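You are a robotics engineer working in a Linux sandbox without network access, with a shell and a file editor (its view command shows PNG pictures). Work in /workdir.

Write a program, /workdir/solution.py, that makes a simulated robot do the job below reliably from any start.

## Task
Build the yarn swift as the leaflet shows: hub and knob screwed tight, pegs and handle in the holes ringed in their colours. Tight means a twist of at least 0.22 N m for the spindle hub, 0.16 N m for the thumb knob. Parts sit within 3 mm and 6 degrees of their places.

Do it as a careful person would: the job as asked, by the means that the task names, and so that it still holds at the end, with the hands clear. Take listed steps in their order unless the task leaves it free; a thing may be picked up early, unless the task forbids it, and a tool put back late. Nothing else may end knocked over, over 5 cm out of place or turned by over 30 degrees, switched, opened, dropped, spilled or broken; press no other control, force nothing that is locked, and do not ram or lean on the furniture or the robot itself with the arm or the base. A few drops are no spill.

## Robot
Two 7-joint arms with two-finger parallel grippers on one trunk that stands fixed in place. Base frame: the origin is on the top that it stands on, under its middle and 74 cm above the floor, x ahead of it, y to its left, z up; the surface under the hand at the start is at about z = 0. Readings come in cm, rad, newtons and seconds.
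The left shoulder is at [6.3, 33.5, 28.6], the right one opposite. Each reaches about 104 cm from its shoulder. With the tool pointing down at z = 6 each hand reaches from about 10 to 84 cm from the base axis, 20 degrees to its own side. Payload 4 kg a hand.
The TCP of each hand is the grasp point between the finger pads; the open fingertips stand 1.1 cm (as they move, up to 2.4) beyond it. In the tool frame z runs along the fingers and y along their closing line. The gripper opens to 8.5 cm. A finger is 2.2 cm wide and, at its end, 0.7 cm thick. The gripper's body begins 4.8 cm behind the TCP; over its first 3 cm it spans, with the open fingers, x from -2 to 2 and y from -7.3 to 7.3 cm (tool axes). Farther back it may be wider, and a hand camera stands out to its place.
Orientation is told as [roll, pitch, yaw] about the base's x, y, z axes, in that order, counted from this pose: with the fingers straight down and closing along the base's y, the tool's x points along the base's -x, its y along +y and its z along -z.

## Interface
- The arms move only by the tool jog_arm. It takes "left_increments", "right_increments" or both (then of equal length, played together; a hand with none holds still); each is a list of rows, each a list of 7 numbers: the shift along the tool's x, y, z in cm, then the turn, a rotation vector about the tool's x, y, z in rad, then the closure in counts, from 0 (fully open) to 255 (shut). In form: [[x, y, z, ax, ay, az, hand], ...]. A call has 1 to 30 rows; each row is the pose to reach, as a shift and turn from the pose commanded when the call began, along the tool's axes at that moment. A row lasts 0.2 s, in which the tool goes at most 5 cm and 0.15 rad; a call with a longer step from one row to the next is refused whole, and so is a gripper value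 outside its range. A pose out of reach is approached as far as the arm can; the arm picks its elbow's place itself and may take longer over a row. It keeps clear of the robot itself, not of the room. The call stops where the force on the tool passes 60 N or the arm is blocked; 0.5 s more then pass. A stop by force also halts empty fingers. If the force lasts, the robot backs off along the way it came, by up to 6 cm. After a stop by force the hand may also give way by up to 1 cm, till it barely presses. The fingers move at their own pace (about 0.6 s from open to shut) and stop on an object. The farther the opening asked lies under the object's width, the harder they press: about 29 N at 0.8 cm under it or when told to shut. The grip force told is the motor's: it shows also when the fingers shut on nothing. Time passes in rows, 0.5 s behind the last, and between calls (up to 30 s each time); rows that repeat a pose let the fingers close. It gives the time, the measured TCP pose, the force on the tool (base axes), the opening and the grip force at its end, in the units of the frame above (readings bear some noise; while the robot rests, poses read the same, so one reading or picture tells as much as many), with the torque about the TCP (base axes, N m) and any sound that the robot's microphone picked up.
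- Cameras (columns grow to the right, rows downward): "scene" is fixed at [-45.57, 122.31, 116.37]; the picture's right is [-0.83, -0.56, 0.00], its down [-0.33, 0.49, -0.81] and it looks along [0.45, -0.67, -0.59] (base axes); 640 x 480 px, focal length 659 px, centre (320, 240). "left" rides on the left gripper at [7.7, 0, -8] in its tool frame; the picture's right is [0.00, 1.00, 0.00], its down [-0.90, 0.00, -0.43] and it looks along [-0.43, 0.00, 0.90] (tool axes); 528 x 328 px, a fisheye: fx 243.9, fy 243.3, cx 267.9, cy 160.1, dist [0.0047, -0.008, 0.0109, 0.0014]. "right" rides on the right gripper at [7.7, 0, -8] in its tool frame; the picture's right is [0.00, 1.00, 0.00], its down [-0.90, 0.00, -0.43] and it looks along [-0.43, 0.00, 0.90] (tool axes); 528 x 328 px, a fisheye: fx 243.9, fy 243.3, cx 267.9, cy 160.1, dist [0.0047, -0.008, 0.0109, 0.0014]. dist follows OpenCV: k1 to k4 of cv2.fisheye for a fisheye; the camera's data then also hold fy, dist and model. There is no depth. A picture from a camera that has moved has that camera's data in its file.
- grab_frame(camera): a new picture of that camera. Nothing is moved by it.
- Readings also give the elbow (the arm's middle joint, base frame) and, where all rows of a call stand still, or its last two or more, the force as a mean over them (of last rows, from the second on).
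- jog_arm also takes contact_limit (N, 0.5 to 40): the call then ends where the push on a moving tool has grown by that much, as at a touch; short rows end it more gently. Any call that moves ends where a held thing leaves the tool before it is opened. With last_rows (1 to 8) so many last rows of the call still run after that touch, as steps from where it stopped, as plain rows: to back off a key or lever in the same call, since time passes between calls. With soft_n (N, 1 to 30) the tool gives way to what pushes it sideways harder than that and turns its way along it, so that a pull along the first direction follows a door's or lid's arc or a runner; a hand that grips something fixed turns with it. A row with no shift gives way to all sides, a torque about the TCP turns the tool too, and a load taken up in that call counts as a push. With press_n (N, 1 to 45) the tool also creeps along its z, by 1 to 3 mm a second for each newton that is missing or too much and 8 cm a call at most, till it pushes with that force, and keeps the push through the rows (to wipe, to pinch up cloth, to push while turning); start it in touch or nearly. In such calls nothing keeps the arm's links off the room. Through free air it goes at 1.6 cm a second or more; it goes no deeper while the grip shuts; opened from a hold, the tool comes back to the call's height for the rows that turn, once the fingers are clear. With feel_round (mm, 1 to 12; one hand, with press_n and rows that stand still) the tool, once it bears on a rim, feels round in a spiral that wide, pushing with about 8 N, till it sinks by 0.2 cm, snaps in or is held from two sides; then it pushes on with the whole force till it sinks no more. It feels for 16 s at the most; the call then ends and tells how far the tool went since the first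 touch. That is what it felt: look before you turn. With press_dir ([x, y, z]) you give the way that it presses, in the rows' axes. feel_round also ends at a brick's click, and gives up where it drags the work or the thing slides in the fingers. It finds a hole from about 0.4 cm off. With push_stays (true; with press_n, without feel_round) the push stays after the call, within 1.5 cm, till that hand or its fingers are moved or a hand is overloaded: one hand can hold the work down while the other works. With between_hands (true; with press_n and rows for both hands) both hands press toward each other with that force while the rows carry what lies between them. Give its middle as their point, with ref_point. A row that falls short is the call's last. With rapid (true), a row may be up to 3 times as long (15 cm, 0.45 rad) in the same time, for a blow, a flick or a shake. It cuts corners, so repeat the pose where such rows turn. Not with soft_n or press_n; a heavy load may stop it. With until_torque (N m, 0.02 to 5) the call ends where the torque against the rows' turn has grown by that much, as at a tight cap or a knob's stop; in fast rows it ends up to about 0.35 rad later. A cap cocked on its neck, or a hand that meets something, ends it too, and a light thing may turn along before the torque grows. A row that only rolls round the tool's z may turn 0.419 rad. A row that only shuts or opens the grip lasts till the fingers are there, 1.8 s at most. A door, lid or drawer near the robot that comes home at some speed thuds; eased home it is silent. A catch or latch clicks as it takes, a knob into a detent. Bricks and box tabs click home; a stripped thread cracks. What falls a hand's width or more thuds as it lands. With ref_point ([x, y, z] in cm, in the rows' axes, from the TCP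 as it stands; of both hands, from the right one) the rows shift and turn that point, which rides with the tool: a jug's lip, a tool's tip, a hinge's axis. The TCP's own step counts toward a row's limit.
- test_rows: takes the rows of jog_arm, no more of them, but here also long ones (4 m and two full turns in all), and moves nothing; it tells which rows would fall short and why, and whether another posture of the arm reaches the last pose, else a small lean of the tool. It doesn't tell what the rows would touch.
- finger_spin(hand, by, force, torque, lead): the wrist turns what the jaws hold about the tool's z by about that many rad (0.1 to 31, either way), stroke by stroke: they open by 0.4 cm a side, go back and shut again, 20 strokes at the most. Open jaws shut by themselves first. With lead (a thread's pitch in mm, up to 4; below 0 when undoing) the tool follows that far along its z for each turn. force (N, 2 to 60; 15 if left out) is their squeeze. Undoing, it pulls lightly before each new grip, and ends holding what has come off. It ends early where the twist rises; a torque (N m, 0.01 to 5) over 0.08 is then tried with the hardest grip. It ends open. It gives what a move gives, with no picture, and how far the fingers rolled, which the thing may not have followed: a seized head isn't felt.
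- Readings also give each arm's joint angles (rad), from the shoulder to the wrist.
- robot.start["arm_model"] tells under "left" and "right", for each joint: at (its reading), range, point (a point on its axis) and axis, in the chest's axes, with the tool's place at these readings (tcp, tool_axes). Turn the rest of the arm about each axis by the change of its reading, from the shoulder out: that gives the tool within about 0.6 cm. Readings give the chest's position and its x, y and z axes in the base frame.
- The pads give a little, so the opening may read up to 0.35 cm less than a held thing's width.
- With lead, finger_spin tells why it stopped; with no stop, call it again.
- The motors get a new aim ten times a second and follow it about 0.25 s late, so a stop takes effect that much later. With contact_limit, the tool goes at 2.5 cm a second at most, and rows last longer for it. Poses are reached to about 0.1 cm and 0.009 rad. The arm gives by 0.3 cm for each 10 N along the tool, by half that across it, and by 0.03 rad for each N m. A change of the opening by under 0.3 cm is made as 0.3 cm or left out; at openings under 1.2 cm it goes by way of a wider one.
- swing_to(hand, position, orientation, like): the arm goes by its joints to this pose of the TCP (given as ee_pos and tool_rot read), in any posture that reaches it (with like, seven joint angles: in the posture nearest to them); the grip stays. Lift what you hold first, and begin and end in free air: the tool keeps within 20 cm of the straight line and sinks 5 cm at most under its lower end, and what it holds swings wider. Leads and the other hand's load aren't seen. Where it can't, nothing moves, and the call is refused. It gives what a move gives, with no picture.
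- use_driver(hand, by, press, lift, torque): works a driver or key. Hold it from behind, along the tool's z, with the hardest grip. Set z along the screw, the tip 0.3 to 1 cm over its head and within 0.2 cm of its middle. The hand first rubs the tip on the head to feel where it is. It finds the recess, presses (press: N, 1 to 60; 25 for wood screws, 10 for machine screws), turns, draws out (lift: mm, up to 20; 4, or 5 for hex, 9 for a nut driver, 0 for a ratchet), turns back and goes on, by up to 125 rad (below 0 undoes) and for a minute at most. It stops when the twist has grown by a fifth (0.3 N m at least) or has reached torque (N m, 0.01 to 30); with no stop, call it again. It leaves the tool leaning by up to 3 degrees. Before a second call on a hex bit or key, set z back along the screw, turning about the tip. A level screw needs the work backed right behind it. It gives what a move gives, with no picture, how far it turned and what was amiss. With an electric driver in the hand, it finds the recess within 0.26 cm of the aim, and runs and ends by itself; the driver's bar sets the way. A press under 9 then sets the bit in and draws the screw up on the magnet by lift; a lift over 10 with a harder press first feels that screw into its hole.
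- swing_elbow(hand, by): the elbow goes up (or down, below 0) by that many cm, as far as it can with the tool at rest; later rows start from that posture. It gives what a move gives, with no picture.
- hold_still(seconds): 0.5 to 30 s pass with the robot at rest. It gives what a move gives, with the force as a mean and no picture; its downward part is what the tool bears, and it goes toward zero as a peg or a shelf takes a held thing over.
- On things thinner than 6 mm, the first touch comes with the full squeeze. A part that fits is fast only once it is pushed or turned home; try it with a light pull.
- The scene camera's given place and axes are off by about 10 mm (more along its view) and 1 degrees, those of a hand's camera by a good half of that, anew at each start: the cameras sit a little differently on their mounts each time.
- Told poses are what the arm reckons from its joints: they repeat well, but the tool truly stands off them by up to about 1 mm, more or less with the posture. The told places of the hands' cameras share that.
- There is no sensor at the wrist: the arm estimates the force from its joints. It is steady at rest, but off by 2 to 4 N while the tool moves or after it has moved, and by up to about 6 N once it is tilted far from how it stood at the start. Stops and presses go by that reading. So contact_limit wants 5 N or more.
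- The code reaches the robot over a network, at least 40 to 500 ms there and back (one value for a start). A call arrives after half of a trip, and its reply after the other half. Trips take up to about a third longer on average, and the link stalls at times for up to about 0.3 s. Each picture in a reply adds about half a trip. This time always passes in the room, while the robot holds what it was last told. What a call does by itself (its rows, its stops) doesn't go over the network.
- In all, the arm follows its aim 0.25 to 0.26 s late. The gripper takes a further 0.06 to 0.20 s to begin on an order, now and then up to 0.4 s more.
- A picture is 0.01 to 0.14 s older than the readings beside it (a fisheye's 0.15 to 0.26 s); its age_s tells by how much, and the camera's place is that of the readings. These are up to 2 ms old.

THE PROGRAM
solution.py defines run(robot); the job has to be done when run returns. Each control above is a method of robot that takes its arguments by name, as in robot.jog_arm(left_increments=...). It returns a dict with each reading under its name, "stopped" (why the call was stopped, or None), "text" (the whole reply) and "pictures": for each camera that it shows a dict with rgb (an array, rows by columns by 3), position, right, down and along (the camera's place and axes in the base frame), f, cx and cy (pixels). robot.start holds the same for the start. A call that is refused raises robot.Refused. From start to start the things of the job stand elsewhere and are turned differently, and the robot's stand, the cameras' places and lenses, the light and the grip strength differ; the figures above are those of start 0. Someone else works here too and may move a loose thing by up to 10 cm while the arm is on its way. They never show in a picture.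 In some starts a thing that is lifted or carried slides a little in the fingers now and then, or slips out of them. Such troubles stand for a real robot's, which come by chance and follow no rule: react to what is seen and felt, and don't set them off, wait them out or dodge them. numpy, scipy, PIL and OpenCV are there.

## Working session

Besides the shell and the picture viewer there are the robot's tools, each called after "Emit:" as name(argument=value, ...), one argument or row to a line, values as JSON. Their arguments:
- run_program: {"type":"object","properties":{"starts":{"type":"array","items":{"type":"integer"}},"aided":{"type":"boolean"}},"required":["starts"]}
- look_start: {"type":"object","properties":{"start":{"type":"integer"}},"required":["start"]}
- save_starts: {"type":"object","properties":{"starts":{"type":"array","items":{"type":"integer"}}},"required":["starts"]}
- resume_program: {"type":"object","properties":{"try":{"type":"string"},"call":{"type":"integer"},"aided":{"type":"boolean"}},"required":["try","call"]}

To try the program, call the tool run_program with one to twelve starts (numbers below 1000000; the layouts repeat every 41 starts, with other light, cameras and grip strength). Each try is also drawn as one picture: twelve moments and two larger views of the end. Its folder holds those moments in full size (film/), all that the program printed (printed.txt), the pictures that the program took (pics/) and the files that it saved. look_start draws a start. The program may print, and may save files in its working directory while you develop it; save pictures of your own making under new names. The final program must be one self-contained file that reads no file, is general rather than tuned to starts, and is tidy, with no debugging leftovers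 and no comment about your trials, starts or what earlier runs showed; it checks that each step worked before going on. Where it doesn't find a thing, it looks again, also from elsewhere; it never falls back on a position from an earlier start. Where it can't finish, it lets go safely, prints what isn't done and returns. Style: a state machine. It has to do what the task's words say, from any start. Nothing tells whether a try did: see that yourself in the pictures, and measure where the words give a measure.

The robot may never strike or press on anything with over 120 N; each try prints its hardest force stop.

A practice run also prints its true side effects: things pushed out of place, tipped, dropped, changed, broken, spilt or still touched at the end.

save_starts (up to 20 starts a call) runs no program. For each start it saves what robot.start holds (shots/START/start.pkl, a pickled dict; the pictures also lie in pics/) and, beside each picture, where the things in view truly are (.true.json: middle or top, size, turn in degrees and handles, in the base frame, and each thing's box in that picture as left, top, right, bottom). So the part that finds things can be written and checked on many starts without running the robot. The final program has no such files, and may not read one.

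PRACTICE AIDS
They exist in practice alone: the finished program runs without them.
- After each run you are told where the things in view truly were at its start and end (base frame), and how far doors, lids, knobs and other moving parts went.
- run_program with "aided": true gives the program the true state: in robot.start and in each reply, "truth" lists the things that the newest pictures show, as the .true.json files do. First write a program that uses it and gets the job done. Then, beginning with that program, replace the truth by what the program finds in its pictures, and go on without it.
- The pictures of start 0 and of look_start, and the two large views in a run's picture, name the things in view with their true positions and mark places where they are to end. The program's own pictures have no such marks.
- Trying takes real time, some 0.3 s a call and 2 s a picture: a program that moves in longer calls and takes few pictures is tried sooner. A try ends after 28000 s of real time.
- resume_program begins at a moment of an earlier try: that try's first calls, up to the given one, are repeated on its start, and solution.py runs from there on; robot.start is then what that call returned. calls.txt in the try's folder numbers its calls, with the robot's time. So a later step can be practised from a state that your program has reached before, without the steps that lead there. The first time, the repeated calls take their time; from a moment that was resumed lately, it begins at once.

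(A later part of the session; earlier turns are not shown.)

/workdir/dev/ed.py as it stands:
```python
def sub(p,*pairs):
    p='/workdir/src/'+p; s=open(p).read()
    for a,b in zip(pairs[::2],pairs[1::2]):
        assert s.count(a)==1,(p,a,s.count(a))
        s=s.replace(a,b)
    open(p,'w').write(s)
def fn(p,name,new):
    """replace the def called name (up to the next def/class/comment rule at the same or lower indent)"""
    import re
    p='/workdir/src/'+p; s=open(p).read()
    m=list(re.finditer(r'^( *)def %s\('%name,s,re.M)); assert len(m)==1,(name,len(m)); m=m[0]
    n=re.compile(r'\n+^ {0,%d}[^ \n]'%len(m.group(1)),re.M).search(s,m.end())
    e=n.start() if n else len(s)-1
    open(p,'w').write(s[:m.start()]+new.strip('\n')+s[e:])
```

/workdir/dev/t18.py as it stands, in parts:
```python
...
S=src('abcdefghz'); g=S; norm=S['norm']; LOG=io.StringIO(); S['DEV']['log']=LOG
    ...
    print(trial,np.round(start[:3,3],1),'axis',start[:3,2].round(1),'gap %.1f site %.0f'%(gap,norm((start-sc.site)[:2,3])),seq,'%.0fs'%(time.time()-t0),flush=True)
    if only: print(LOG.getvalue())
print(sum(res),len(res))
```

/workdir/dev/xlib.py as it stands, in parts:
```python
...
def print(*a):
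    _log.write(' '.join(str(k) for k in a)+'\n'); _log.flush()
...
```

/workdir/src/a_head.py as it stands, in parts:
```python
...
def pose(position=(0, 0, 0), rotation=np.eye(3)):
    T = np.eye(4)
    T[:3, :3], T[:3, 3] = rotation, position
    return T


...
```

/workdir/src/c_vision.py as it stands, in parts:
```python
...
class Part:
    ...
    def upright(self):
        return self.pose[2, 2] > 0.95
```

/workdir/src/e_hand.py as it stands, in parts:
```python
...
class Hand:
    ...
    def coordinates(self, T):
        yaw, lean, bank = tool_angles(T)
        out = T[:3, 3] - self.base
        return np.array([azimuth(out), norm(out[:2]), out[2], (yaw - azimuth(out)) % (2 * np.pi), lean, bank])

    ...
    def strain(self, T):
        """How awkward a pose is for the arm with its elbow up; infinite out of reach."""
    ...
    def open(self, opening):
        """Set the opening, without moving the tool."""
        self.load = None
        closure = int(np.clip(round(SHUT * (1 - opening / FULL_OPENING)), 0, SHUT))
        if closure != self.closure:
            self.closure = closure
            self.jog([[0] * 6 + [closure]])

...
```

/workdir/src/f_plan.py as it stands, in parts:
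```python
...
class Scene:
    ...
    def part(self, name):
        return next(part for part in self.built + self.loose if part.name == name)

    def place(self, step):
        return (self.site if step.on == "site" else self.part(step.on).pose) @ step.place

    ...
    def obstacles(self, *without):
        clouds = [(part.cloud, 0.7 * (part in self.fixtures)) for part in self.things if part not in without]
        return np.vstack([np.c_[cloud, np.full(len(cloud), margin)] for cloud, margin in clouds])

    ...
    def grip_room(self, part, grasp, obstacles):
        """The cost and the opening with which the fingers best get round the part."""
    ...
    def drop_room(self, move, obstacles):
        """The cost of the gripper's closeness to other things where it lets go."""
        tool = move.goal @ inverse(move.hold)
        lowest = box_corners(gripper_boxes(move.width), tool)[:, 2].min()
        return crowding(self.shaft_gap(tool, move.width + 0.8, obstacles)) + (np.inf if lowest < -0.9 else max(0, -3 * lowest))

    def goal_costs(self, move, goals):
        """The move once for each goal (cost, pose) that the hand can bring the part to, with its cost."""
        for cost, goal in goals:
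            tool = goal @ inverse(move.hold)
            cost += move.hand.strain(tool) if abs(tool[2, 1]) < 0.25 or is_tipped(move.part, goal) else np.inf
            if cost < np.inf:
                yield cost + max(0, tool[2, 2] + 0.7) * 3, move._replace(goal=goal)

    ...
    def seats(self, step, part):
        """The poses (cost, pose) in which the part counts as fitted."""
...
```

```bash
cd /workdir/dev; python3 - <<'E'
from ed import *
sub('c_vision.py','return self.pose[2, 2] > 0.95','return bool(self.pose[2, 2] > 0.95)')
E
timeout 280 python3 t18.py '028_start3/state_007[47]*' "skein peg" 40 0 | cut -c1-170; python3 t18.py '028_start3/state_007[47]*' "skein peg" 5 0 4 | cut -c1-200 | head -30
```

```text
0 [ 31.9 -16.6   0.9] axis [1.  0.2 0. ] gap 0.6 site 14 ['fit'] 1s
1 [ 47.2 -26.5   0.9] axis [-0.8  0.6  0. ] gap 4.2 site 31 ['skein:-0.0', 'fit'] 1s
2 [ 45.1 -16.7   0.9] axis [ 0.5 -0.9  0. ] gap 1.9 site 22 ['fit'] 0s
3 [ 37.3 -20.5   0.9] axis [ 0.3 -1.   0. ] gap 1.1 site 20 ['skein:0.0', 'fit'] 1s
4 [ 32.6 -41.1   0.9] axis [0.8 0.5 0. ] gap 0.2 site 39 ['skein:0.0', 'skein:0.0', 'skein:0.0', 'skein:0.0', 'skein:0.0', 'skein:0.0', 'skein:0.0', 'skein:0.0'] 5s
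5 [ 34.2 -25.4   0.9] axis [0.3 1.  0. ] gap 4.1 site 24 ['windi:1.0', 'turn-32', 'skein:0.0', 'fit'] 4s
6 [ 21.1 -24.1   0.9] axis [ 0.9 -0.4  0. ] gap 2.0 site 22 ['skein:0.0', 'fit'] 1s
7 [ 31.8 -18.5   0.9] axis [-0.1 -1.   0. ] gap 2.8 site 16 ['turn-44', 'skein:0.0', 'fit'] 2s
8 [ 22.3 -13.    0.9] axis [ 0.3 -0.9  0. ] gap 3.4 site 12 ['turn21', 'fit'] 2s
9 [ 35.7 -21.8   0.9] axis [ 0.6 -0.8  0. ] gap 0.8 site 21 ['skein:-0.0', 'fit'] 1s
10 [ 46.8 -21.1   0.9] axis [-0.9 -0.4  0. ] gap 5.2 site 26 ['fit'] 0s
11 [ 19.7 -18.1   0.9] axis [0.6 0.8 0. ] gap 1.0 site 18 ['skein:0.0', 'skein:0.0', 'skein:0.0', 'skein:0.0', 'skein:0.0', 'skein:0.0', 'skein:0.0', 'skein:0.0'] 9s
12 [ 29.  -19.7   0.9] axis [ 0.9 -0.3  0. ] gap 3.7 site 17 ['skein:-0.0', 'fit'] 1s
13 [ 23.  -17.3   0.9] axis [ 0.2 -1.   0. ] gap 4.1 site 15 ['turn23', 'skein:0.0', 'fit'] 3s
14 [ 51.1 -28.7   0.9] axis [-1.  -0.1  0. ] gap 0.6 site 35 ['FAIL found no way to take the skein peg'] 1s
15 [ 43.  -26.6   0.9] axis [0.4 0.9 0. ] gap 3.3 site 28 ['fit'] 0s
16 [ 34.  -26.7   0.9] axis [0.6 0.8 0. ] gap 3.8 site 25 ['fit'] 0s
17 [ 29.2 -20.8   0.9] axis [ 1.  -0.1  0. ] gap 4.7 site 18 ['fit'] 1s
18 [ 32.9 -29.    0.9] axis [0.3 0.9 0. ] gap 1.6 site 27 ['turn-37', 'fit'] 1s
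19 [ 52.5 -27.7   0.9] axis [-0.8  0.6  0. ] gap 5.8 site 35 ['fit'] 0s
20 [ 34.1 -21.8   0.9] axis [ 0.9 -0.5  0. ] gap 3.6 site 20 ['skein:-0.0', 'fit'] 1s
21 [ 25.4 -16.7   0.9] axis [-0.5 -0.9  0. ] gap 2.2 site 14 ['skein:0.0', 'fit'] 2s
22 [ 36.1 -11.1   0.9] axis [ 0.3 -1.   0. ] gap 3.8 site 12 ['windi:1.0', 'turn-19', 'fit'] 4s
23 [ 24.2 -27.5   0.9] axis [ 1.  -0.2  0. ] gap 0.4 site 25 ['turn37', 'FAIL found no way to take the skein peg'] 2s
24 [ 54.3 -29.4   0.9] axis [-1.   0.1  0. ] gap 1.3 site 38 ['fit'] 0s
25 [ 36.8 -14.8   0.9] axis [-0.2 -1.   0. ] gap 4.6 site 15 ['windi:1.0', 'turn-29', 'skein:0.0', 'fit'] 4s
26 [ 33.1 -17.6   0.9] axis [ 0.6 -0.8  0. ] gap 2.9 site 16 ['fit'] 0s
27 [ 39.7 -26.6   0.9] axis [-1.   0.1  0. ] gap 3.8 site 27 ['skein:0.0', 'fit'] 1s
28 [ 43.8 -38.2   0.9] axis [-1.   0.1  0. ] gap 0.8 site 39 ['FAIL found no way to take the skein peg'] 1s
29 [ 39.7 -23.8   0.9] axis [-0.9 -0.4  0. ] gap 2.2 site 24 ['skein:-0.0', 'fit'] 1s
30 [ 41.1 -43.    0.9] axis [-0.8  0.6  0. ] gap 1.3 site 42 ['fit'] 0s
31 [ 35.3 -21.7   0.9] axis [0.9 0.5 0. ] gap 0.2 site 20 ['fit'] 1s
32 [ 43.3 -29.1   0.9] axis [-0.7  0.8  0. ] gap 1.4 site 31 ['skein:-0.0', 'fit'] 1s
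33 [ 42.9 -22.1   0.9] axis [-1.  -0.1  0. ] gap 4.8 site 25 ['skein:-0.0', 'fit'] 1s
34 [ 29.5 -22.1   0.9] axis [0.9 0.4 0. ] gap 4.5 site 19 ['fit'] 0s
35 [ 27.6 -28.    0.9] axis [ 1. -0.  0.] gap 1.7 site 25 ['fit'] 0s
36 [ 48.  -28.5   0.9] axis [-0.5  0.8  0. ] gap 2.9 site 33 ['fit'] 0s
37 [ 35.5 -21.9   0.9] axis [-1.   0.3  0. ] gap 2.6 site 21 ['turn-44', 'skein:0.0', 'skein:0.0', 'skein:0.0', 'skein:0.0', 'skein:0.0', 'skein:0.0', 'skein:0.0'] 7s
38 [ 43.2 -42.3   0.9] axis [0.5 0.9 0. ] gap 1.0 site 42 ['fit'] 0s
39 [ 23.  -10.    0.9] axis [ 0.1 -1.   0. ] gap 3.4 site 9 ['turn14', 'skein:0.0', 'fit'] 4s
34 40
4 [ 32.6 -41.1   0.9] axis [0.8 0.5 0. ] gap 0.2 site 39 ['skein:0.0', 'skein:0.0', 'skein:0.0', 'skein:0.0', 'skein:0.0', 'skein:0.0', 'skein:0.0', 'skein:0.0'] 5s
   0.0    try skein peg right 4.96 from [-0.17 31.25  2.53  3.89  0.    0.  ] to [-0.46 33.8   2.53  3.65 -0.    0.  ] open 2.35 True True
   0.0    try skein peg right 1.68 from [-0.46 33.8   2.53  3.65 -0.    0.  ] to [-0.46 33.8   2.53  3.65 -0.    0.  ] open 3.15 True True
   0.0    try skein peg right 1.68 from [-0.46 33.8   2.53  3.65 -0.    0.  ] to [-0.46 33.8   2.53  3.65 -0.    0.  ] open 3.15 True True
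   0.0    try skein peg right 1.68 from [-0.46 33.8   2.53  3.65 -0.    0.  ] to [-0.46 33.8   2.53  3.65 -0.    0.  ] open 3.15 True True
   0.0    try skein peg right 1.68 from [-0.46 33.8   2.53  3.65 -0.    0.  ] to [-0.46 33.8   2.53  3.65 -0.    0.  ] open 3.15 True True
   0.0    try skein peg right 1.68 from [-0.46 33.8   2.53  3.65 -0.    0.  ] to [-0.46 33.8   2.53  3.65 -0.    0.  ] open 3.15 True True
   0.0    try skein peg right 1.68 from [-0.46 33.8   2.53  3.65 -0.    0.  ] to [-0.46 33.8   2.53  3.65 -0.    0.  ] open 3.15 True True
   0.0    try skein peg right 1.68 from [-0.46 33.8   2.53  3.65 -0.    0.  ] to [-0.46 33.8   2.53  3.65 -0.    0.  ] open 3.15 True True

0 1
```

```bash
cd /workdir/dev; cat >> t18.py <<'E'
if only and len(sys.argv)>5:
    pass
E
python3 - <<'E'
s=open('/workdir/dev/t18.py').read()
s=s.replace("    if only: print(LOG.getvalue())","""    if only:
        print(LOG.getvalue()[-600:]); step=b.todo[0]; print('hole',sc.place(step)[:3,3],'part',part.pose[:3,3],part.pose[:3,2]); ob=sc.obstacles(part)
        for g_ in S['grasps'](part):
            for h in b.hands:
                hold=S['inverse'](g_.tool)@part.pose; st_=(h.strain(g_.tool),h.strain(S['shifted'](g_.tool,S['UP']*7)))
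                if max(st_)<99:
                    m=S['Move'](part,h,hold,g_.width,0); gc=list(sc.goal_costs(m,sc.seats(step,part)))
                    print(h.side,np.degrees(h.coordinates(g_.tool)[3:5]).round(),np.round(st_,1),sc.grip_room(part,g_,ob),len(gc),sorted(round(float(c+sc.drop_room(o,ob)),1) for c,o in gc)[:5])""")
open('/workdir/dev/t18.py','w').write(s)
E
python3 t18.py '028_start3/state_007[47]*' "skein peg" 12 0 4 11 | cut -c1-170 | grep -v "try"
```

```text
4 [ 32.6 -41.1   0.9] axis [0.8 0.5 0. ] gap 0.2 site 39 ['skein:0.0', 'skein:0.0', 'skein:0.0', 'skein:0.0', 'skein:0.0', 'skein:0.0', 'skein:0.0', 'skein:0.0'] 5s
2.53  3.65 -0.    0.  ] open 3.15 True True

hole [ 29.88 -15.02   7.4 ] part [ 31.31 -48.23   0.87] [1.   0.05 0.  ]
right [ 29. -15.] [4.2 0.3] (0.0, 3.1500000000000004) 0 []
right [29.  0.] [2.7 2.7] (0.0, 3.1500000000000004) 0 []
right [208. -45.] [0. 0.] (0.0, 3.1500000000000004) 0 []
right [208. -35.] [0. 0.] (0.0, 3.1500000000000004) 0 []
right [209. -28.] [0. 0.] (0.0, 3.1500000000000004) 0 []
right [209. -15.] [0. 0.] (0.0, 3.1500000000000004) 0 []
right [209.  -0.] [0. 0.] (0.0, 3.1500000000000004) 0 []
11 [ 19.7 -18.1   0.9] axis [0.6 0.8 0. ] gap 1.0 site 18 ['skein:0.0', 'skein:0.0', 'skein:0.0', 'skein:0.0', 'skein:0.0', 'skein:0.0', 'skein:0.0', 'skein:0.0'] 9s
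25  2.53  4.59  0.    0.  ] open 3.15 True True

hole [25.9   9.67  7.4 ] part [35.14 10.27  0.87] [0.61 0.79 0.  ]
left [ 84. -45.] [0.2 0.1] (inf, 0) 0 []
left [ 84. -35.] [0.2 0.1] (inf, 0) 0 []
left [ 84. -28.] [0.1 0. ] (inf, 0) 0 []
left [ 84. -15.] [0. 0.] (np.float64(0.19311849465621012), 3.1500000000000004) 0 []
left [83. -0.] [0. 0.] (0.0, 3.1500000000000004) 0 []
left [82. 15.] [0.9 0.4] (0.0, 3.1500000000000004) 0 []
left [261. -45.] [0. 0.] (0.0, 3.1500000000000004) 0 []
left [262. -35.] [0. 0.] (0.0, 3.1500000000000004) 0 []
left [262. -28.] [0. 0.] (0.0, 3.1500000000000004) 0 []
left [262. -15.] [0. 0.] (0.0, 3.1500000000000004) 0 []
right [177. -15.] [0.1 0.3] (0.0, 3.1500000000000004) 0 []
left [263.   0.] [0. 0.] (0.0, 3.1500000000000004) 0 []
right [177.   0.] [0. 0.] (0.0, 3.1500000000000004) 0 []
left [264.  15.] [0.5 0.1] (0.0, 3.1500000000000004) 0 []
right [177.  15.] [0. 0.] (0.0, 3.1500000000000004) 0 []
right [177.  45.] [1. 1.] (inf, 0) 0 []
right [177.  55.] [1. 1.] (inf, 0) 0 []
0 2
```

```bash
cd /workdir; ls; wc -l src/*; cat dev/build.sh; ls runs | tail -8
```

```text
__pycache__
dev
pics
runs
shots
solution.py
src
start0
    98 src/a_head.py
   198 src/b_shapes.py
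   288 src/c_vision.py
   242 src/d_find.py
   170 src/e_hand.py
   455 src/f_plan.py
   248 src/g_watch.py
   591 src/h_build.py
    46 src/z_dev.py
  2336 total
#!/bin/bash
# build.sh final | build.sh [real_limit sim_limit troubles resume_run]
cd /workdir; if [ "$1" = final ]; then cat src/[a-h]_*.py | grep -v '# dev$' > solution.py; else cat src/[a-h]_*.py src/z_dev.py > solution.py
echo "LIMIT_REAL, LIMIT_SIM, LIMIT_TROUBLES, RESUME = ${1:-2400}, ${2:-1800}, ${3:-4}, '${4}'" >> solution.py; fi
python3 -m pyflakes solution.py 2>/dev/null | head; python3 -m py_compile solution.py; wc -l solution.py
024_start0
025_start0
026_start0
026_start12
026_start28
026_start3
027_start3
028_start3
```

```bash
cd /workdir; cat src/a_head.py src/b_shapes.py
```

```text
"""Builds the yarn swift.

A state machine (class Builder) surveys the table with the hand cameras, calibrates them, chooses a
building site and then fetches, fits and checks one part after the other in the leaflet's order.
Lengths are in cm, angles in rad, forces in N and torques in N m; poses are 4 x 4 matrices in the base frame.
"""
import enum
import heapq
import itertools
from typing import NamedTuple

import cv2
import numpy as np
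from scipy.spatial.transform import Rotation

deg = np.radians
UP = np.array([0.0, 0.0, 1.0])
TOOL_DOWN = np.diag([-1.0, 1.0, -1.0])
np.set_printoptions(precision=2, suppress=True, linewidth=200)  # dev
DEV = {"log": None, "trace": False, "t": 0, "pics": [], "truth": None}  # dev
def note(*a): print(f"{DEV['t']:6.1f}", *[round(float(k), 2) if isinstance(k, (float, np.floating)) else k for k in a], file=DEV["log"], flush=True)  # dev
def trace(*a): DEV["trace"] and note(*a)  # dev


class Trouble(Exception):
    """A step did not go as planned; the state machine looks again and retries."""


# ---------------------------------------------------------------- poses

def turn(vector):
    return Rotation.from_rotvec(vector).as_matrix()


def rotvec(matrix):
    return Rotation.from_matrix(matrix[:3, :3]).as_rotvec()


def pose(position=(0, 0, 0), rotation=np.eye(3)):
    T = np.eye(4)
    T[:3, :3], T[:3, 3] = rotation, position
    return T


def flat_pose(x, y, z=0.0, yaw=0.0):
    c, s = np.cos(yaw), np.sin(yaw)
    return np.array([[c, -s, 0, x], [s, c, 0, y], [0, 0, 1, z], [0, 0, 0, 1.0]])


def inverse(T):
    return np.linalg.inv(T)


def shifted(T, offset):
    return pose(T[:3, 3] + offset, T[:3, :3])


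def apply(T, points):
    return points @ T[:3, :3].T + T[:3, 3]


def heading(angle):
    return np.array([np.cos(angle), np.sin(angle), 0.0])


def azimuth(vector):
    return np.arctan2(vector[1], vector[0])


def wrap(angle, period=2 * np.pi):
    return (angle + period / 2) % period - period / 2


def norm(vector):
    return np.linalg.norm(vector, axis=-1)


def tool_pose(position, yaw, lean=0.0, bank=0.0):
    """The tool pointing down, its camera looking along yaw; lean > 0 lays the hand over away from its camera."""
    return pose(position, turn(UP * yaw) @ turn([bank, lean, 0]) @ TOOL_DOWN)


def tool_angles(T):
    """Yaw, lean and bank of a tool pose: the inverse of tool_pose."""
    M = T[:3, :3] @ TOOL_DOWN
    axis = np.cross(M[2], UP)
    swing = axis * np.arctan2(norm(axis), M[2, 2]) / max(norm(axis), 1e-9)
    return azimuth((M @ turn(-swing))[:, 0]), swing[1], swing[0]

def truth(*parts):  # dev
    out = []  # dev
    for part in parts if DEV["truth"] else ():  # dev
        c = [t for t in DEV["truth"] if t["name"] == part.name]  # dev
        if c and part.pose is not None:  # dev
            m = apply(part.pose, SHAPES[part.name].middle); t = min(c, key=lambda t: norm(m - t["centre"]))  # dev
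            yaw = "" if part.shape.is_turned else f"y{np.degrees(wrap(part.yaw - deg(t['yaw']), np.pi / 2)):.1f}"  # dev
            out.append(f"[{part.name.split()[0]} {m - t['centre']} {yaw} tilt {np.degrees(np.arccos(np.clip(part.pose[2, 2], -1, 1))):.1f}/{t['tilt']}]")  # dev
    return " ".join(out)  # dev

# ---------------------------------------------------------------- shapes

BLUE, BROWN, TAN, YELLOW, GREEN, TEAL, RED, GREY, DARK, MINT, STEEL, HIDDEN, NOTHING = range(13)


class Solid:
    """A convex piece of one colour, spanned between two polygons of equal corner count."""

    def __init__(self, bottom, top, colour):
        n = len(bottom)
        self.colour = colour
        self.corners = np.vstack([bottom, top]).astype(float)
        self.low, self.high = self.corners.min(0), self.corners.max(0)
        self.centre = (self.low + self.high) / 2
        self.radius = norm(self.corners - self.centre).max()
        i, j = np.arange(n), (np.arange(n) + 1) % n
        faces = np.vstack([np.c_[i, j, j + n], [[0, 1, 2], [n, n + 1, n + 2]]])
        a, b, c = (self.corners[faces[:, k]] for k in range(3))
        normals = np.cross(b - a, c - a)
        normals *= (np.sign(np.sum(normals * (a - self.centre), 1)) / norm(normals))[:, None]
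        self.normals, self.offsets = normals, np.sum(normals * a, 1)
        self.edges = np.vstack([np.c_[i, j], np.c_[i + n, j + n], np.c_[j, j + n]])
        self.edge_faces = np.vstack([np.c_[i, np.full(n, n)], np.c_[i, np.full(n, n + 1)], np.c_[i, j]])
        self.is_mark = (self.high - self.low).min() < 0.05

    def hit(self, origin, rays):
        """How far along each unit ray the solid begins; inf where the ray misses it."""
        distance = np.full(len(rays), np.inf)
        to_centre = self.centre - origin
        near = np.flatnonzero(to_centre @ to_centre - np.maximum(rays @ to_centre, 0) ** 2 < self.radius ** 2)
        if len(near):
            slope = rays[near] @ self.normals.T
            t = (self.offsets - self.normals @ origin) / np.where(np.abs(slope) < 1e-9, 1e-9, slope)
            enter = np.where(slope <= -1e-9, t, -np.inf).max(1)
            leave = np.where(slope > -1e-9, t, np.inf).min(1)
            distance[near] = np.where((enter < leave) & (enter > 0), enter, np.inf)
        return distance

    def outline(self, eye, spacing):
        """Points on the silhouette as seen from eye, an angle of spacing apart, with their outward directions."""
        front = self.normals @ eye > self.offsets
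        edges = self.edges[front[self.edge_faces[:, 0]] != front[self.edge_faces[:, 1]]]
        start, along = self.corners[edges[:, 0]], self.corners[edges[:, 1]] - self.corners[edges[:, 0]]
        sight = start + along / 2 - eye
        seen_length = np.cumsum(norm(np.cross(along, sight)) / norm(sight) ** 2)
        if not len(edges):
            return start, along
        steps = np.interp(np.arange(spacing / 2, seen_length[-1], spacing), np.r_[0, seen_length], np.arange(len(edges) + 1))
        index = steps.astype(int)
        points = start[index] + along[index] * (steps - index)[:, None]
        outward = np.cross(along[index], points - eye)
        return points, outward * (np.sign(np.sum(outward * (points - self.centre), 1)) / norm(outward))[:, None]

    def skin(self, spacing):
        """Points all over the surface, about spacing apart."""
        axes = [np.linspace(a, b, int((b - a) / spacing) + 2) for a, b in zip(self.low, self.high)]
        points = np.stack(np.meshgrid(*axes), -1).reshape(-1, 3)
        height = points @ self.normals.T - self.offsets
        face, outside = height.argmax(1), height.max(1)
        return (points - self.normals[face] * outside[:, None])[np.abs(outside) < 0.55 * spacing]


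def box(x, y, z, colour):
    square = [(x[0], y[0]), (x[1], y[0]), (x[1], y[1]), (x[0], y[1])]
    return Solid(np.c_[square, [z[0]] * 4], np.c_[square, [z[1]] * 4], colour)


def turned(profile, colour, x=0.0, sides=24):
    """The solids of a turned shape, given as (height, radius) pairs, about an upright axis through x."""
    angles = (np.arange(sides) + 0.5) * 2 * np.pi / sides
    rims = [np.c_[x + r * np.cos(angles), r * np.sin(angles), np.full(sides, z)] for z, r in profile]
    return [Solid(a, b, colour) for a, b in zip(rims, rims[1:]) if b[0, 2] != a[0, 2]]


def mark(x, z, radius, colour, layer=1):
    """A painted disc, or the mouth of a hole, on a level face; a negative layer puts it on an underside."""
    return turned([(z, radius), (z + 0.004 * layer, radius)], colour, x)


def glare(profile):
    """The flat top of a lacquered part, which mirrors the room and so may show any colour."""
    return mark(0, *profile[-1], HIDDEN)


def notched_bar(length, width, height, notch_up, colour):
    y, gap = (-width / 2, width / 2), width / 2 + 0.05
    web = (0, height / 2) if notch_up else (height / 2, height)
    return [box((-length / 2, -gap), y, (0, height), colour), box((gap, length / 2), y, (0, height), colour),
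            box((-gap, gap), y, web, colour)]


def swift_arm(notch_up, colour):
    solids = notched_bar(40, 3, ARM_HEIGHT, notch_up, colour) + mark(0, 1.1 if notch_up else ARM_HEIGHT, 0.41, DARK)
    solids += mark(0, 0 if notch_up else 1.1, 0.41, DARK, -1)
    for side in (-1, 1):
        solids += mark(side * PEG_HOLE, ARM_HEIGHT, 1.17, GREEN) + mark(side * PEG_HOLE, ARM_HEIGHT, 0.6, colour, 2)
        for x in (9.5, PEG_HOLE, 15.5):
            solids += mark(side * x, ARM_HEIGHT, 0.5, DARK, 3)
    return solids


def foot_bar(notch_up):
    pads = [solid for side in (-1, 1) for solid in mark(side * 11.3, 0, 1.25, DARK, -1)]
    return notched_bar(26, 3.6, FOOT_HEIGHT, notch_up, BROWN) + pads


class Shape:
    """What one kind of thing looks like. Its origin is the middle of its underside; a bar lies along x."""

    def __init__(self, solids, is_turned=False, skin_spacing=0.6):
        self.solids, self.is_turned = solids, is_turned
        self.colour = solids[0].colour
        self.bulk = [solid for solid in solids if not solid.is_mark]
        self.corners = np.vstack([solid.corners for solid in self.bulk])
        self.size = np.ptp(self.corners, axis=0)
        self.middle = self.corners.min(0) + self.size / 2
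        self.cloud = np.vstack([solid.skin(skin_spacing) for solid in self.bulk])
        self.boxes = np.array([[solid.low, solid.high] for solid in self.bulk])


FOOT_HEIGHT, HUB_HEIGHT, RING_HEIGHT, ARM_HEIGHT = 2.7, 3.0, 0.8, 2.2
STUD_TOP, SPINDLE_LENGTH, TENON, PITCH = 4.1, 8.0, 1.3, 0.125
PEG_HOLE, HANDLE_HOLE, BLOCK_HOLES, BLOCK_HEIGHT = 12.5, 18.5, (-9.0, -4.5, 0.0, 4.5, 9.0), 2.4
PEG_PROFILE = np.array([(0, 0.36), (0.3, 0.45), (TENON, 0.45), (TENON, 0.66), (8.35, 0.66), (8.55, 0.88), (9.0, 0.88), (9.4, 0.51)])
HANDLE_PROFILE = np.array([(0, 0.38), (0.3, 0.47), (TENON, 0.47), (TENON, 0.8), (2.75, 1.05), (4.35, 1.09), (5.3, 0.58)])

SHAPES = {
    "studded foot bar": Shape(foot_bar(True) + turned([(1.35, 0.38), (STUD_TOP, 0.38)], STEEL)),
    "cross foot bar": Shape(foot_bar(False) + mark(0, FOOT_HEIGHT, 0.43, DARK) + mark(0, 1.35, 0.43, DARK, -1)),
    "lower arm": Shape(swift_arm(True, TAN)),
    "upper arm": Shape(swift_arm(False, YELLOW) + mark(HANDLE_HOLE, ARM_HEIGHT, 1.17, RED)
                       + mark(HANDLE_HOLE, ARM_HEIGHT, 0.6, YELLOW, 2) + mark(HANDLE_HOLE, ARM_HEIGHT, 0.5, DARK, 3)),
    "spindle hub": Shape(turned([(0, 1.79), (HUB_HEIGHT, 1.79)], TAN) + mark(0, 0, 0.43, DARK, -1)
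                         + turned([(HUB_HEIGHT, 0.37), (SPINDLE_LENGTH, 0.37)], STEEL), True),
    "bearing ring": Shape(turned([(0, 1.55), (RING_HEIGHT, 1.55)], GREY) + mark(0, RING_HEIGHT, 0.42, DARK)
                          + mark(0, 0, 0.42, DARK, -1), True),
    "thumb knob": Shape(turned([(0, 1.68), (1.85, 1.68), (2.3, 1.19)], TEAL, sides=8) + mark(0, 0, 0.45, DARK, -1), True),
    "skein peg": Shape(turned(PEG_PROFILE, GREEN) + glare(PEG_PROFILE), True),
    "winding handle": Shape(turned(HANDLE_PROFILE, RED) + glare(HANDLE_PROFILE), True),
    "peg block": Shape([box((-11.2, 11.2), (-2.2, 2.2), (0, BLOCK_HEIGHT), BROWN)]
                       + [solid for x in BLOCK_HOLES for solid in mark(x, BLOCK_HEIGHT, 0.5, DARK)]),
    "leaflet": Shape([Solid([(-9.65, -21, 0), (9.65, -21, 0), (9.65, 21, 0), (-9.65, 21, 0)],
                            [(3.2, -21, 26.5), (4.0, -21, 26.5), (4.0, 21, 26.5), (3.2, 21, 26.5)], GREY)], skin_spacing=1.5),
    "arm base": Shape(turned([(0, 4.7), (22, 4.7), (24, 5.6), (36, 5.6)], GREY, sides=16), True, skin_spacing=1.5),
    "trunk": Shape(turned([(0, 5.2), (8, 5.2)], GREY, sides=16) + [box((-14, 4.5), (-4.5, 4.5), (7.5, 10.5), DARK),
                                                                   box((-14, 2), (-3, 3), (10.5, 40), DARK)], skin_spacing=1.5),
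}


def filled_block(holes):
    """The peg block and the pegs that stand in it, as one shape."""
    pegs = [solid for x in holes for solid in turned(PEG_PROFILE + (BLOCK_HEIGHT - TENON, 0), GREEN, x, sides=12)]
    return Shape(SHAPES["peg block"].solids + pegs, skin_spacing=1.5)


def fingertip(opening):
    """How far the fingertips stand beyond the TCP."""
    return np.interp(opening, [1.7, 3.25, 4.4, 5.9, 7.3, 8.5], [2.41, 2.34, 2.19, 1.9, 1.55, 1.12])


def gripper_boxes(opening):
    """The gripper, its camera and the wrist as boxes (low and high corner) in the tool frame."""
    half, tip = opening / 2, fingertip(opening)
    finger = [[(-1.1, half, tip - 0.8), (1.1, half + 0.75, tip)],
              [(-1.1, half, tip - 4.0), (1.1, half + 1.4, tip - 0.6)],
              [(-1.9, half - 0.2, tip - 6.0), (1.9, half + 3.0, tip - 3.9)],
              [(-1.9, half / 2, -6.5), (1.9, min(7.3, half + 4.7), tip - 5.5)]]
    mirrored = [[(x0, -y1, z0), (x1, -y0, z1)] for (x0, y0, z0), (x1, y1, z1) in finger]
    body = [[(-2.0, -7.3, -10.0), (2.0, 7.3, -4.8)], [(-3.8, -4.3, -16.0), (3.8, 4.3, -7.8)],
            [(3.0, -2.2, -13.0), (10.0, 2.2, -7.4)], [(-4.7, -4.9, -36.0), (9.0, 4.9, -14.0)]]
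    return np.array(finger + mirrored + body)


def finger_solids(opening):
    """What the hand's own camera sees of the gripper, in the tool frame."""
    def level(side, x, inner, outer, z):
        return [(-x, side * inner, z), (x, side * inner, z), (x, side * outer, z), (-x, side * outer, z)]

    half, tip = opening / 2, fingertip(opening)
    pieces = [((1.13, half - 0.03, half + 0.9, tip), (1.13, half - 0.03, half + 1.5, tip - 3.9)),
              ((1.95, half - 0.05, half + 1.3, tip - 4.1), (1.95, 0.4 + half / 5, 2.2 + half / 4, -7.2)),
              ((1.3, half + 0.5, half + 2.9, tip - 4.0), (1.3, 3.0, 7.0, -7.0))]
    return [box((-1.6, 1.6), (-3.0, 3.0), (-7.0, -4.8), HIDDEN)] + [
        Solid(level(side, *low), level(side, *high), HIDDEN) for side in (-1, 1) for low, high in pieces]


def cast(eye, rays, bodies):
    """Distance, colour and solid (as its id) of what each unit ray meets first; bodies are (solids, pose) pairs."""
    distance, colour, which = np.full(len(rays), np.inf), np.full(len(rays), NOTHING), np.zeros(len(rays), np.int64)
    for solids, T in bodies:
        origin, local_rays = (eye - T[:3, 3]) @ T[:3, :3], rays @ T[:3, :3]
        for solid in solids:
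            t = solid.hit(origin, local_rays)
            nearer = t < distance
            distance[nearer], colour[nearer], which[nearer] = t[nearer], solid.colour, id(solid)
    return distance, colour, which
```

```bash
cd /workdir; cat src/c_vision.py
```

```text
# ---------------------------------------------------------------- pictures

# Each colour's tint (log red/green, log blue/green) runs from a washed-out to a full one, and its log brightness
# lies in a range; all are counted from the table top's.
PALETTE = {
    BLUE: ((-0.02, 0.02), (0.01, -0.01), (-1.1, 0.4)),
    GREY: ((0.085, -0.07), (0.14, -0.14), (-0.7, 1.0)),
    DARK: ((0.06, -0.03), (0.16, -0.12), (-9.0, -0.95)),
    MINT: ((0.02, -0.17), (0.04, -0.24), (-0.2, 1.0)),
    BROWN: ((0.24, -0.14), (0.43, -0.37), (-9.0, -0.35)),
    TAN: ((0.25, -0.31), (0.35, -0.49), (-1.1, 0.4)),
    YELLOW: ((0.215, -0.53), (0.28, -0.9), (-1.5, 0.4)),
    GREEN: ((-0.2, -0.32), (-0.6, -0.68), (-9.0, -0.3)),
    TEAL: ((-0.35, -0.05), (-1.0, -0.02), (-9.0, -0.3)),
    RED: ((0.6, -0.03), (1.3, -0.15), (-9.0, -0.3)),
}

# LOOKS_LIKE[colour, label]: how well that label in a picture suits a surface of that colour.
LOOKS_LIKE = np.eye(NOTHING + 1)
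LOOKS_LIKE[STEEL, [GREY, DARK]] = 1.0
LOOKS_LIKE[BROWN, DARK] = 0.8


def sample(image, pixels, interpolation=cv2.INTER_LINEAR, outside=0):
    """The image's values at a two-dimensional array of pixels."""
    return cv2.remap(image, pixels.astype(np.float32), None, interpolation, borderValue=outside)


class View:
    """One picture of a hand camera, with each pixel labelled by its colour."""

    def __init__(self, picture, hand):
        self.hand = hand
        self.told_camera = camera_pose(picture)
        self.tool = self.told_camera @ inverse(hand.told_mount)
        self.focal = np.array([picture["f"], picture["fy"]])
        self.centre = np.array([picture["cx"], picture["cy"]])
        self.distortion = np.r_[np.array(picture["dist"])[::-1], 1.0]
        self.rgb = np.asarray(picture["rgb"], np.float32)
        self.fingers = (finger_solids(hand.opening), self.tool)
        red, green, blue = np.log(cv2.GaussianBlur(self.rgb, (0, 0), 0.8) + 5).transpose(2, 0, 1)
        self.tints = np.dstack([red - green, blue - green, (red + green + blue) / 3])
        rows, columns = np.indices(red.shape)
        self.in_lens = np.hypot(columns - self.centre[0], rows - self.centre[1]) < 258
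        self.contrast = cv2.GaussianBlur(np.abs(self.tints[..., 2] - cv2.GaussianBlur(self.tints[..., 2], (0, 0), 2.0)), (0, 0), 1.0)
        self.labels, self.near_green = None, None

    @property
    def camera(self):
        return self.told_camera @ self.hand.correction

    @property
    def eye(self):
        return self.camera[:3, 3]

    def project(self, points, camera=None):
        local = apply(inverse(self.camera if camera is None else camera), points)
        radius = np.maximum(np.hypot(local[..., 0], local[..., 1]), 1e-9)
        angle = np.arctan2(radius, local[..., 2])
        scale = angle * np.polyval(self.distortion, np.minimum(angle, 1.3) ** 2) / radius
        return local[..., :2] * scale[..., None] * self.focal + self.centre

    def table_tints(self):
        """The tints seen in front of the robot, where most of the picture is table top."""
        x, y = np.meshgrid(np.arange(10, 46, 0.5), np.arange(-25, 25, 0.5))
        pixels = self.project(np.dstack([x, y, 0 * x]))
        seen = sample(self.unhidden([self.fingers]).astype(np.uint8), pixels, cv2.INTER_NEAREST) > 0
        return sample(self.tints, pixels)[seen]

    def label(self):
        """Label the pixels, taking the table top as the measure of colour cast and of brightness."""
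        self.tints[..., :2] -= self.hand.table_tint
        clear = self.unhidden([self.fingers])
        brightness = self.tints[..., 2]
        table = (clear & (norm(self.tints[..., :2]) < 0.05)).astype(np.float32)
        usual = np.percentile(brightness[table > 0 if table.sum() > 500 else clear], 60)
        table *= np.abs(brightness - usual) < 0.5
        total, weight = (cv2.blur(cv2.blur(a, (91, 91)), (91, 91)) for a in (table * brightness, table))
        brightness -= (total + 0.05 * usual) / (weight + 0.05)
        distances = []
        for pale, full, levels in PALETTE.values():
            (da, db), a, b = np.subtract(full, pale).tolist(), self.tints[..., 0] - pale[0], self.tints[..., 1] - pale[1]
            share = np.clip((a * da + b * db) / (da * da + db * db), 0, 1)
            distances.append((a - share * da) ** 2 + (b - share * db) ** 2 + (0.2 * (brightness - np.clip(brightness, *levels))) ** 2)
        self.labels = np.where(clear, np.array(list(PALETTE))[np.argmin(distances, 0)], HIDDEN).astype(np.uint8)
        self.near_green = cv2.dilate((self.labels == GREEN).astype(np.uint8), np.ones((7, 7), np.uint8))
        return self

    def unhidden(self, bodies):
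        """The pixels that none of the bodies covers."""
        covered = np.zeros(self.in_lens.shape, np.uint8)
        for solids, T in bodies:
            eye = apply(inverse(T), self.eye)
            for solid in solids:
                pixels = self.project(apply(T, solid.outline(eye, 0.01)[0]))
                if len(pixels) > 2 and not solid.is_mark:
                    around = pixels - pixels.mean(0)
                    cv2.fillPoly(covered, [pixels[np.argsort(np.arctan2(*around.T))].round().astype(np.int32)], 1)
        return self.in_lens & (cv2.dilate(covered, np.ones((3, 3), np.uint8)) == 0)

    def labels_at(self, pixels):
        return sample(self.labels, pixels, cv2.INTER_NEAREST, HIDDEN)

    def meets(self, points, bodies):
        """Colour and solid of what the sight lines through the points meet first."""
        rays = points - self.eye
        return cast(self.eye, rays / norm(rays)[:, None], bodies + [self.fingers])


def camera_pose(picture):
    axes = np.array([picture["right"], picture["down"], picture["along"]], float).T
    return pose(picture["position"], Rotation.from_matrix(axes).as_matrix())


def table_tint(views):
    """The tint of the table top in one camera's pictures: the densest cluster among the bluer tints."""
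    tints = np.vstack([view.table_tints() for view in views])[:, :2]
    blueness = tints[:, 1] - tints[:, 0]
    tint = np.median(tints[blueness >= np.median(blueness)], 0)
    for _ in range(5):
        tint = tints[norm(tints - tint) < 0.05].mean(0)
    return tint


# ---------------------------------------------------------------- fitting shapes to pictures

class Outline:
    """The visible outline of one part in one view, and where the picture shows it."""

    def __init__(self, view, part, others, reach):
        self.view, self.part = view, part
        self.points = np.zeros((0, 3))
        self.normals = self.found = self.facing = self.sought = np.zeros((0, 2))
        points, outward, colours = self.visible(others)
        if not len(points):
            return
        pixels = view.project(points)
        normals = view.project(points + 0.01 * outward) - pixels
        scale = norm(normals) / 0.01
        normals /= norm(normals)[:, None]
        offset, valid, in_sight = self.search(pixels, normals, colours, np.maximum(reach * scale, 2.5))
        self.points = apply(inverse(part.pose), points[valid])
        self.facing, self.sought = outward[valid, :2], outward[in_sight | valid, :2]
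        self.normals, self.found = normals[valid], (pixels + offset[:, None] * normals)[valid]

    def visible(self, others):
        """Outline points that nothing covers and that have another colour beyond them."""
        view, part = self.view, self.part
        eye = apply(inverse(part.pose), view.eye)
        pieces = [(solid, *solid.outline(eye, 0.008 if solid.radius < 2 else 0.016)) for solid in part.shape.solids
                  if solid.radius / norm(solid.centre - eye) > 0.016 and solid.colour != HIDDEN]
        if not pieces:
            return (), (), ()
        points = apply(part.pose, np.vstack([p for _, p, _ in pieces]))
        outward = np.vstack([o for _, _, o in pieces]) @ part.pose[:3, :3].T
        colours, solids = (np.concatenate([np.full(len(p), f(solid)) for solid, p, _ in pieces]) for f in (lambda s: s.colour, id))
        keep = view.labels_at(view.project(points)[None])[0] != HIDDEN if len(points) else np.zeros(0, bool)
        points, outward, colours, solids = points[keep], outward[keep], colours[keep], solids[keep]
        pixel = outward * norm(points - view.eye)[:, None] / view.focal[0]
        probes = np.vstack([points + k * pixel for k in (-2, -0.3, 0.7, 2.5)])
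        distance, seen, met = (a.reshape(4, -1) for a in view.meets(probes, [part.body] + [other.body for other in others]))
        keep = ((met[1] == solids) & (seen[0] == colours) & (seen[2] != colours) & (seen[3] == seen[2]) & (seen[2] != HIDDEN)
                & (distance[2] > distance[1] - 0.3))
        is_spot = np.isin(solids, [id(solid) for solid, _, _ in pieces if solid.is_mark and solid.colour != part.shape.colour])
        return points[keep], outward[keep], np.where(is_spot, DARK, colours)[keep]

    def search(self, pixels, normals, colours, reach):
        """Along each normal: the offset at which the colour ends, first by the labels, then to a part of a pixel."""
        view = self.view
        span = np.ceil(min(reach.max(), 40)) + 3
        steps = np.arange(-span, span + 1)
        line = pixels[:, None] + steps[:, None] * normals[:, None]
        labels = view.labels_at(line)
        inside = np.where((colours == DARK)[:, None], -sample(view.tints, line)[..., 2] / 0.4, LOOKS_LIKE[colours[:, None], labels])
        step = sum(inside[:, 2 - k:-3 - k] - inside[:, 3 + k:inside.shape[1] - 2 + k] for k in range(3)) / 3
        middle = steps[2:-3] + 0.5
        step = np.minimum(step, 1.5) * (np.abs(middle) <= reach[:, None]) * (labels[:, 5:] != HIDDEN) * (labels[:, :-5] != HIDDEN)
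        best = (step * (1 - 0.3 * np.abs(middle) / reach[:, None])).argmax(1)
        valid = step[np.arange(len(best)), best] > 0.5
        in_sight = (labels[:, int(span) - 3:int(span) + 4] != HIDDEN).all(1)
        offset = middle[best]
        fine = np.arange(-3.5, 3.6, 0.5)
        along = np.c_[-normals[:, 1], normals[:, 0]]
        for _ in range(2):
            line = pixels[:, None] + (offset[:, None] + fine)[..., None] * normals[:, None]
            profile = sum(sample(view.rgb, line + k * along[:, None]) for k in (-1, 0, 1))
            inner, outer = profile[:, :3].mean(1), profile[:, -3:].mean(1)
            contrast = outer - inner
            hue = outer - inner * (np.sum(outer * inner, 1) / (np.sum(inner * inner, 1) + 1))[:, None]
            contrast = np.where((norm(hue) > 0.25 * norm(contrast))[:, None], hue, contrast)
            slope = np.maximum(np.diff(np.sum(profile * contrast[:, None], 2), axis=1), 0) ** 2 + 1e-9
            slope *= np.exp(-(fine[1:] - 0.25) ** 2 / 12)
            offset = offset + np.sum(slope * (fine[1:] - 0.25), 1) / slope.sum(1)
        return offset, valid, in_sight

    def errors(self, part_pose, camera):
        """The distances, in pixels, between the projected outline and the one in the picture."""
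        return np.sum((self.view.project(apply(part_pose, self.points), camera) - self.found) * self.normals, 1)

    def matched(self):
        """Which way the outline faces, seen from above, at each point that the picture bears out."""
        tolerance = np.maximum(1.5, 0.09 * self.view.focal[0] / norm(apply(self.part.pose, self.points) - self.view.eye))
        return self.facing[np.abs(self.errors(self.part.pose, self.view.camera)) < tolerance]


def motion(values):
    return pose(values[:3], turn(values[3:]))


def adjust(outlines_at, groups, reaches):
    """Least squares on outlines, searched within each of the reaches in turn.

    A group is (things, frame, spread): parts that move as one about the frame, or one hand whose camera is corrected;
    spread is how far each of the six shifts and turns is expected to go, 0 for not at all. Returns the last outlines.
    """
    spread = np.array([s for _, _, s in groups], float)
    free = np.argwhere(spread > 0)
    total = np.zeros_like(spread)
    for reach in reaches:
        outlines = outlines_at(reach)
        used = [outline for outline in outlines if len(outline.points)]
        for softness in (2.0, 1.0, 0.5) if used else ():
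            errors = [outline.errors(outline.part.pose, outline.view.camera) for outline in used]
            slopes = np.zeros((len(free), sum(map(len, errors))))
            for row, (g, k) in zip(slopes, free):
                things, frame, _ = groups[g]
                nudge, start = motion(np.eye(6)[k] * 1e-4), 0
                for outline, error in zip(used, errors):
                    if outline.part in things:
                        moved = outline.errors(frame @ nudge @ inverse(frame) @ outline.part.pose, outline.view.camera)
                    else:
                        moved = outline.errors(outline.part.pose, outline.view.camera @ nudge) if outline.view.hand in things else error
                    row[start:start + len(error)] = (moved - error) / 1e-4
                    start += len(error)
            errors = np.concatenate(errors)
            weights = 0.3 / (1 + (errors / (softness * max(1.0, np.median(np.abs(errors)) * 2))) ** 2)
            stiffness = spread[spread > 0] ** -2.0
            step = np.zeros_like(spread)
            step[spread > 0] = -np.linalg.solve(slopes * weights @ slopes.T + np.diag(stiffness),
                                                slopes * weights @ errors + stiffness * total[spread > 0])
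            total += step
            for (things, frame, _), values in zip(groups, step):
                for thing in things:
                    if frame is None:
                        thing.correction = thing.correction @ motion(values)
                    else:
                        thing.pose = frame @ motion(values) @ inverse(frame) @ thing.pose
    return outlines


class Part:
    """One thing on the table; pose is None while its place isn't known."""

    def __init__(self, name, T=None):
        self.name, self.shape, self.pose = name, SHAPES[name], T
        self.last_seen = None  # where to look first while it is lost
        self.step = None  # the step that built it in
        self.hole = None  # where it stands in the peg block

    def lose(self):
        self.last_seen, self.pose, self.hole = self.middle, None, None

    @property
    def has_fallen(self):
        """Whether it has been lost before, and so may lie any way up."""
        return self.last_seen is not None

    @property
    def body(self):
        return self.shape.solids, self.pose

    @property
    def middle(self):
        return apply(self.pose, self.shape.middle)

    @property
    def cloud(self):
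        return apply(self.pose, self.shape.cloud)

    @property
    def yaw(self):
        return azimuth(self.pose[:, 0])

    @property
    def upright(self):
        return bool(self.pose[2, 2] > 0.95)
```

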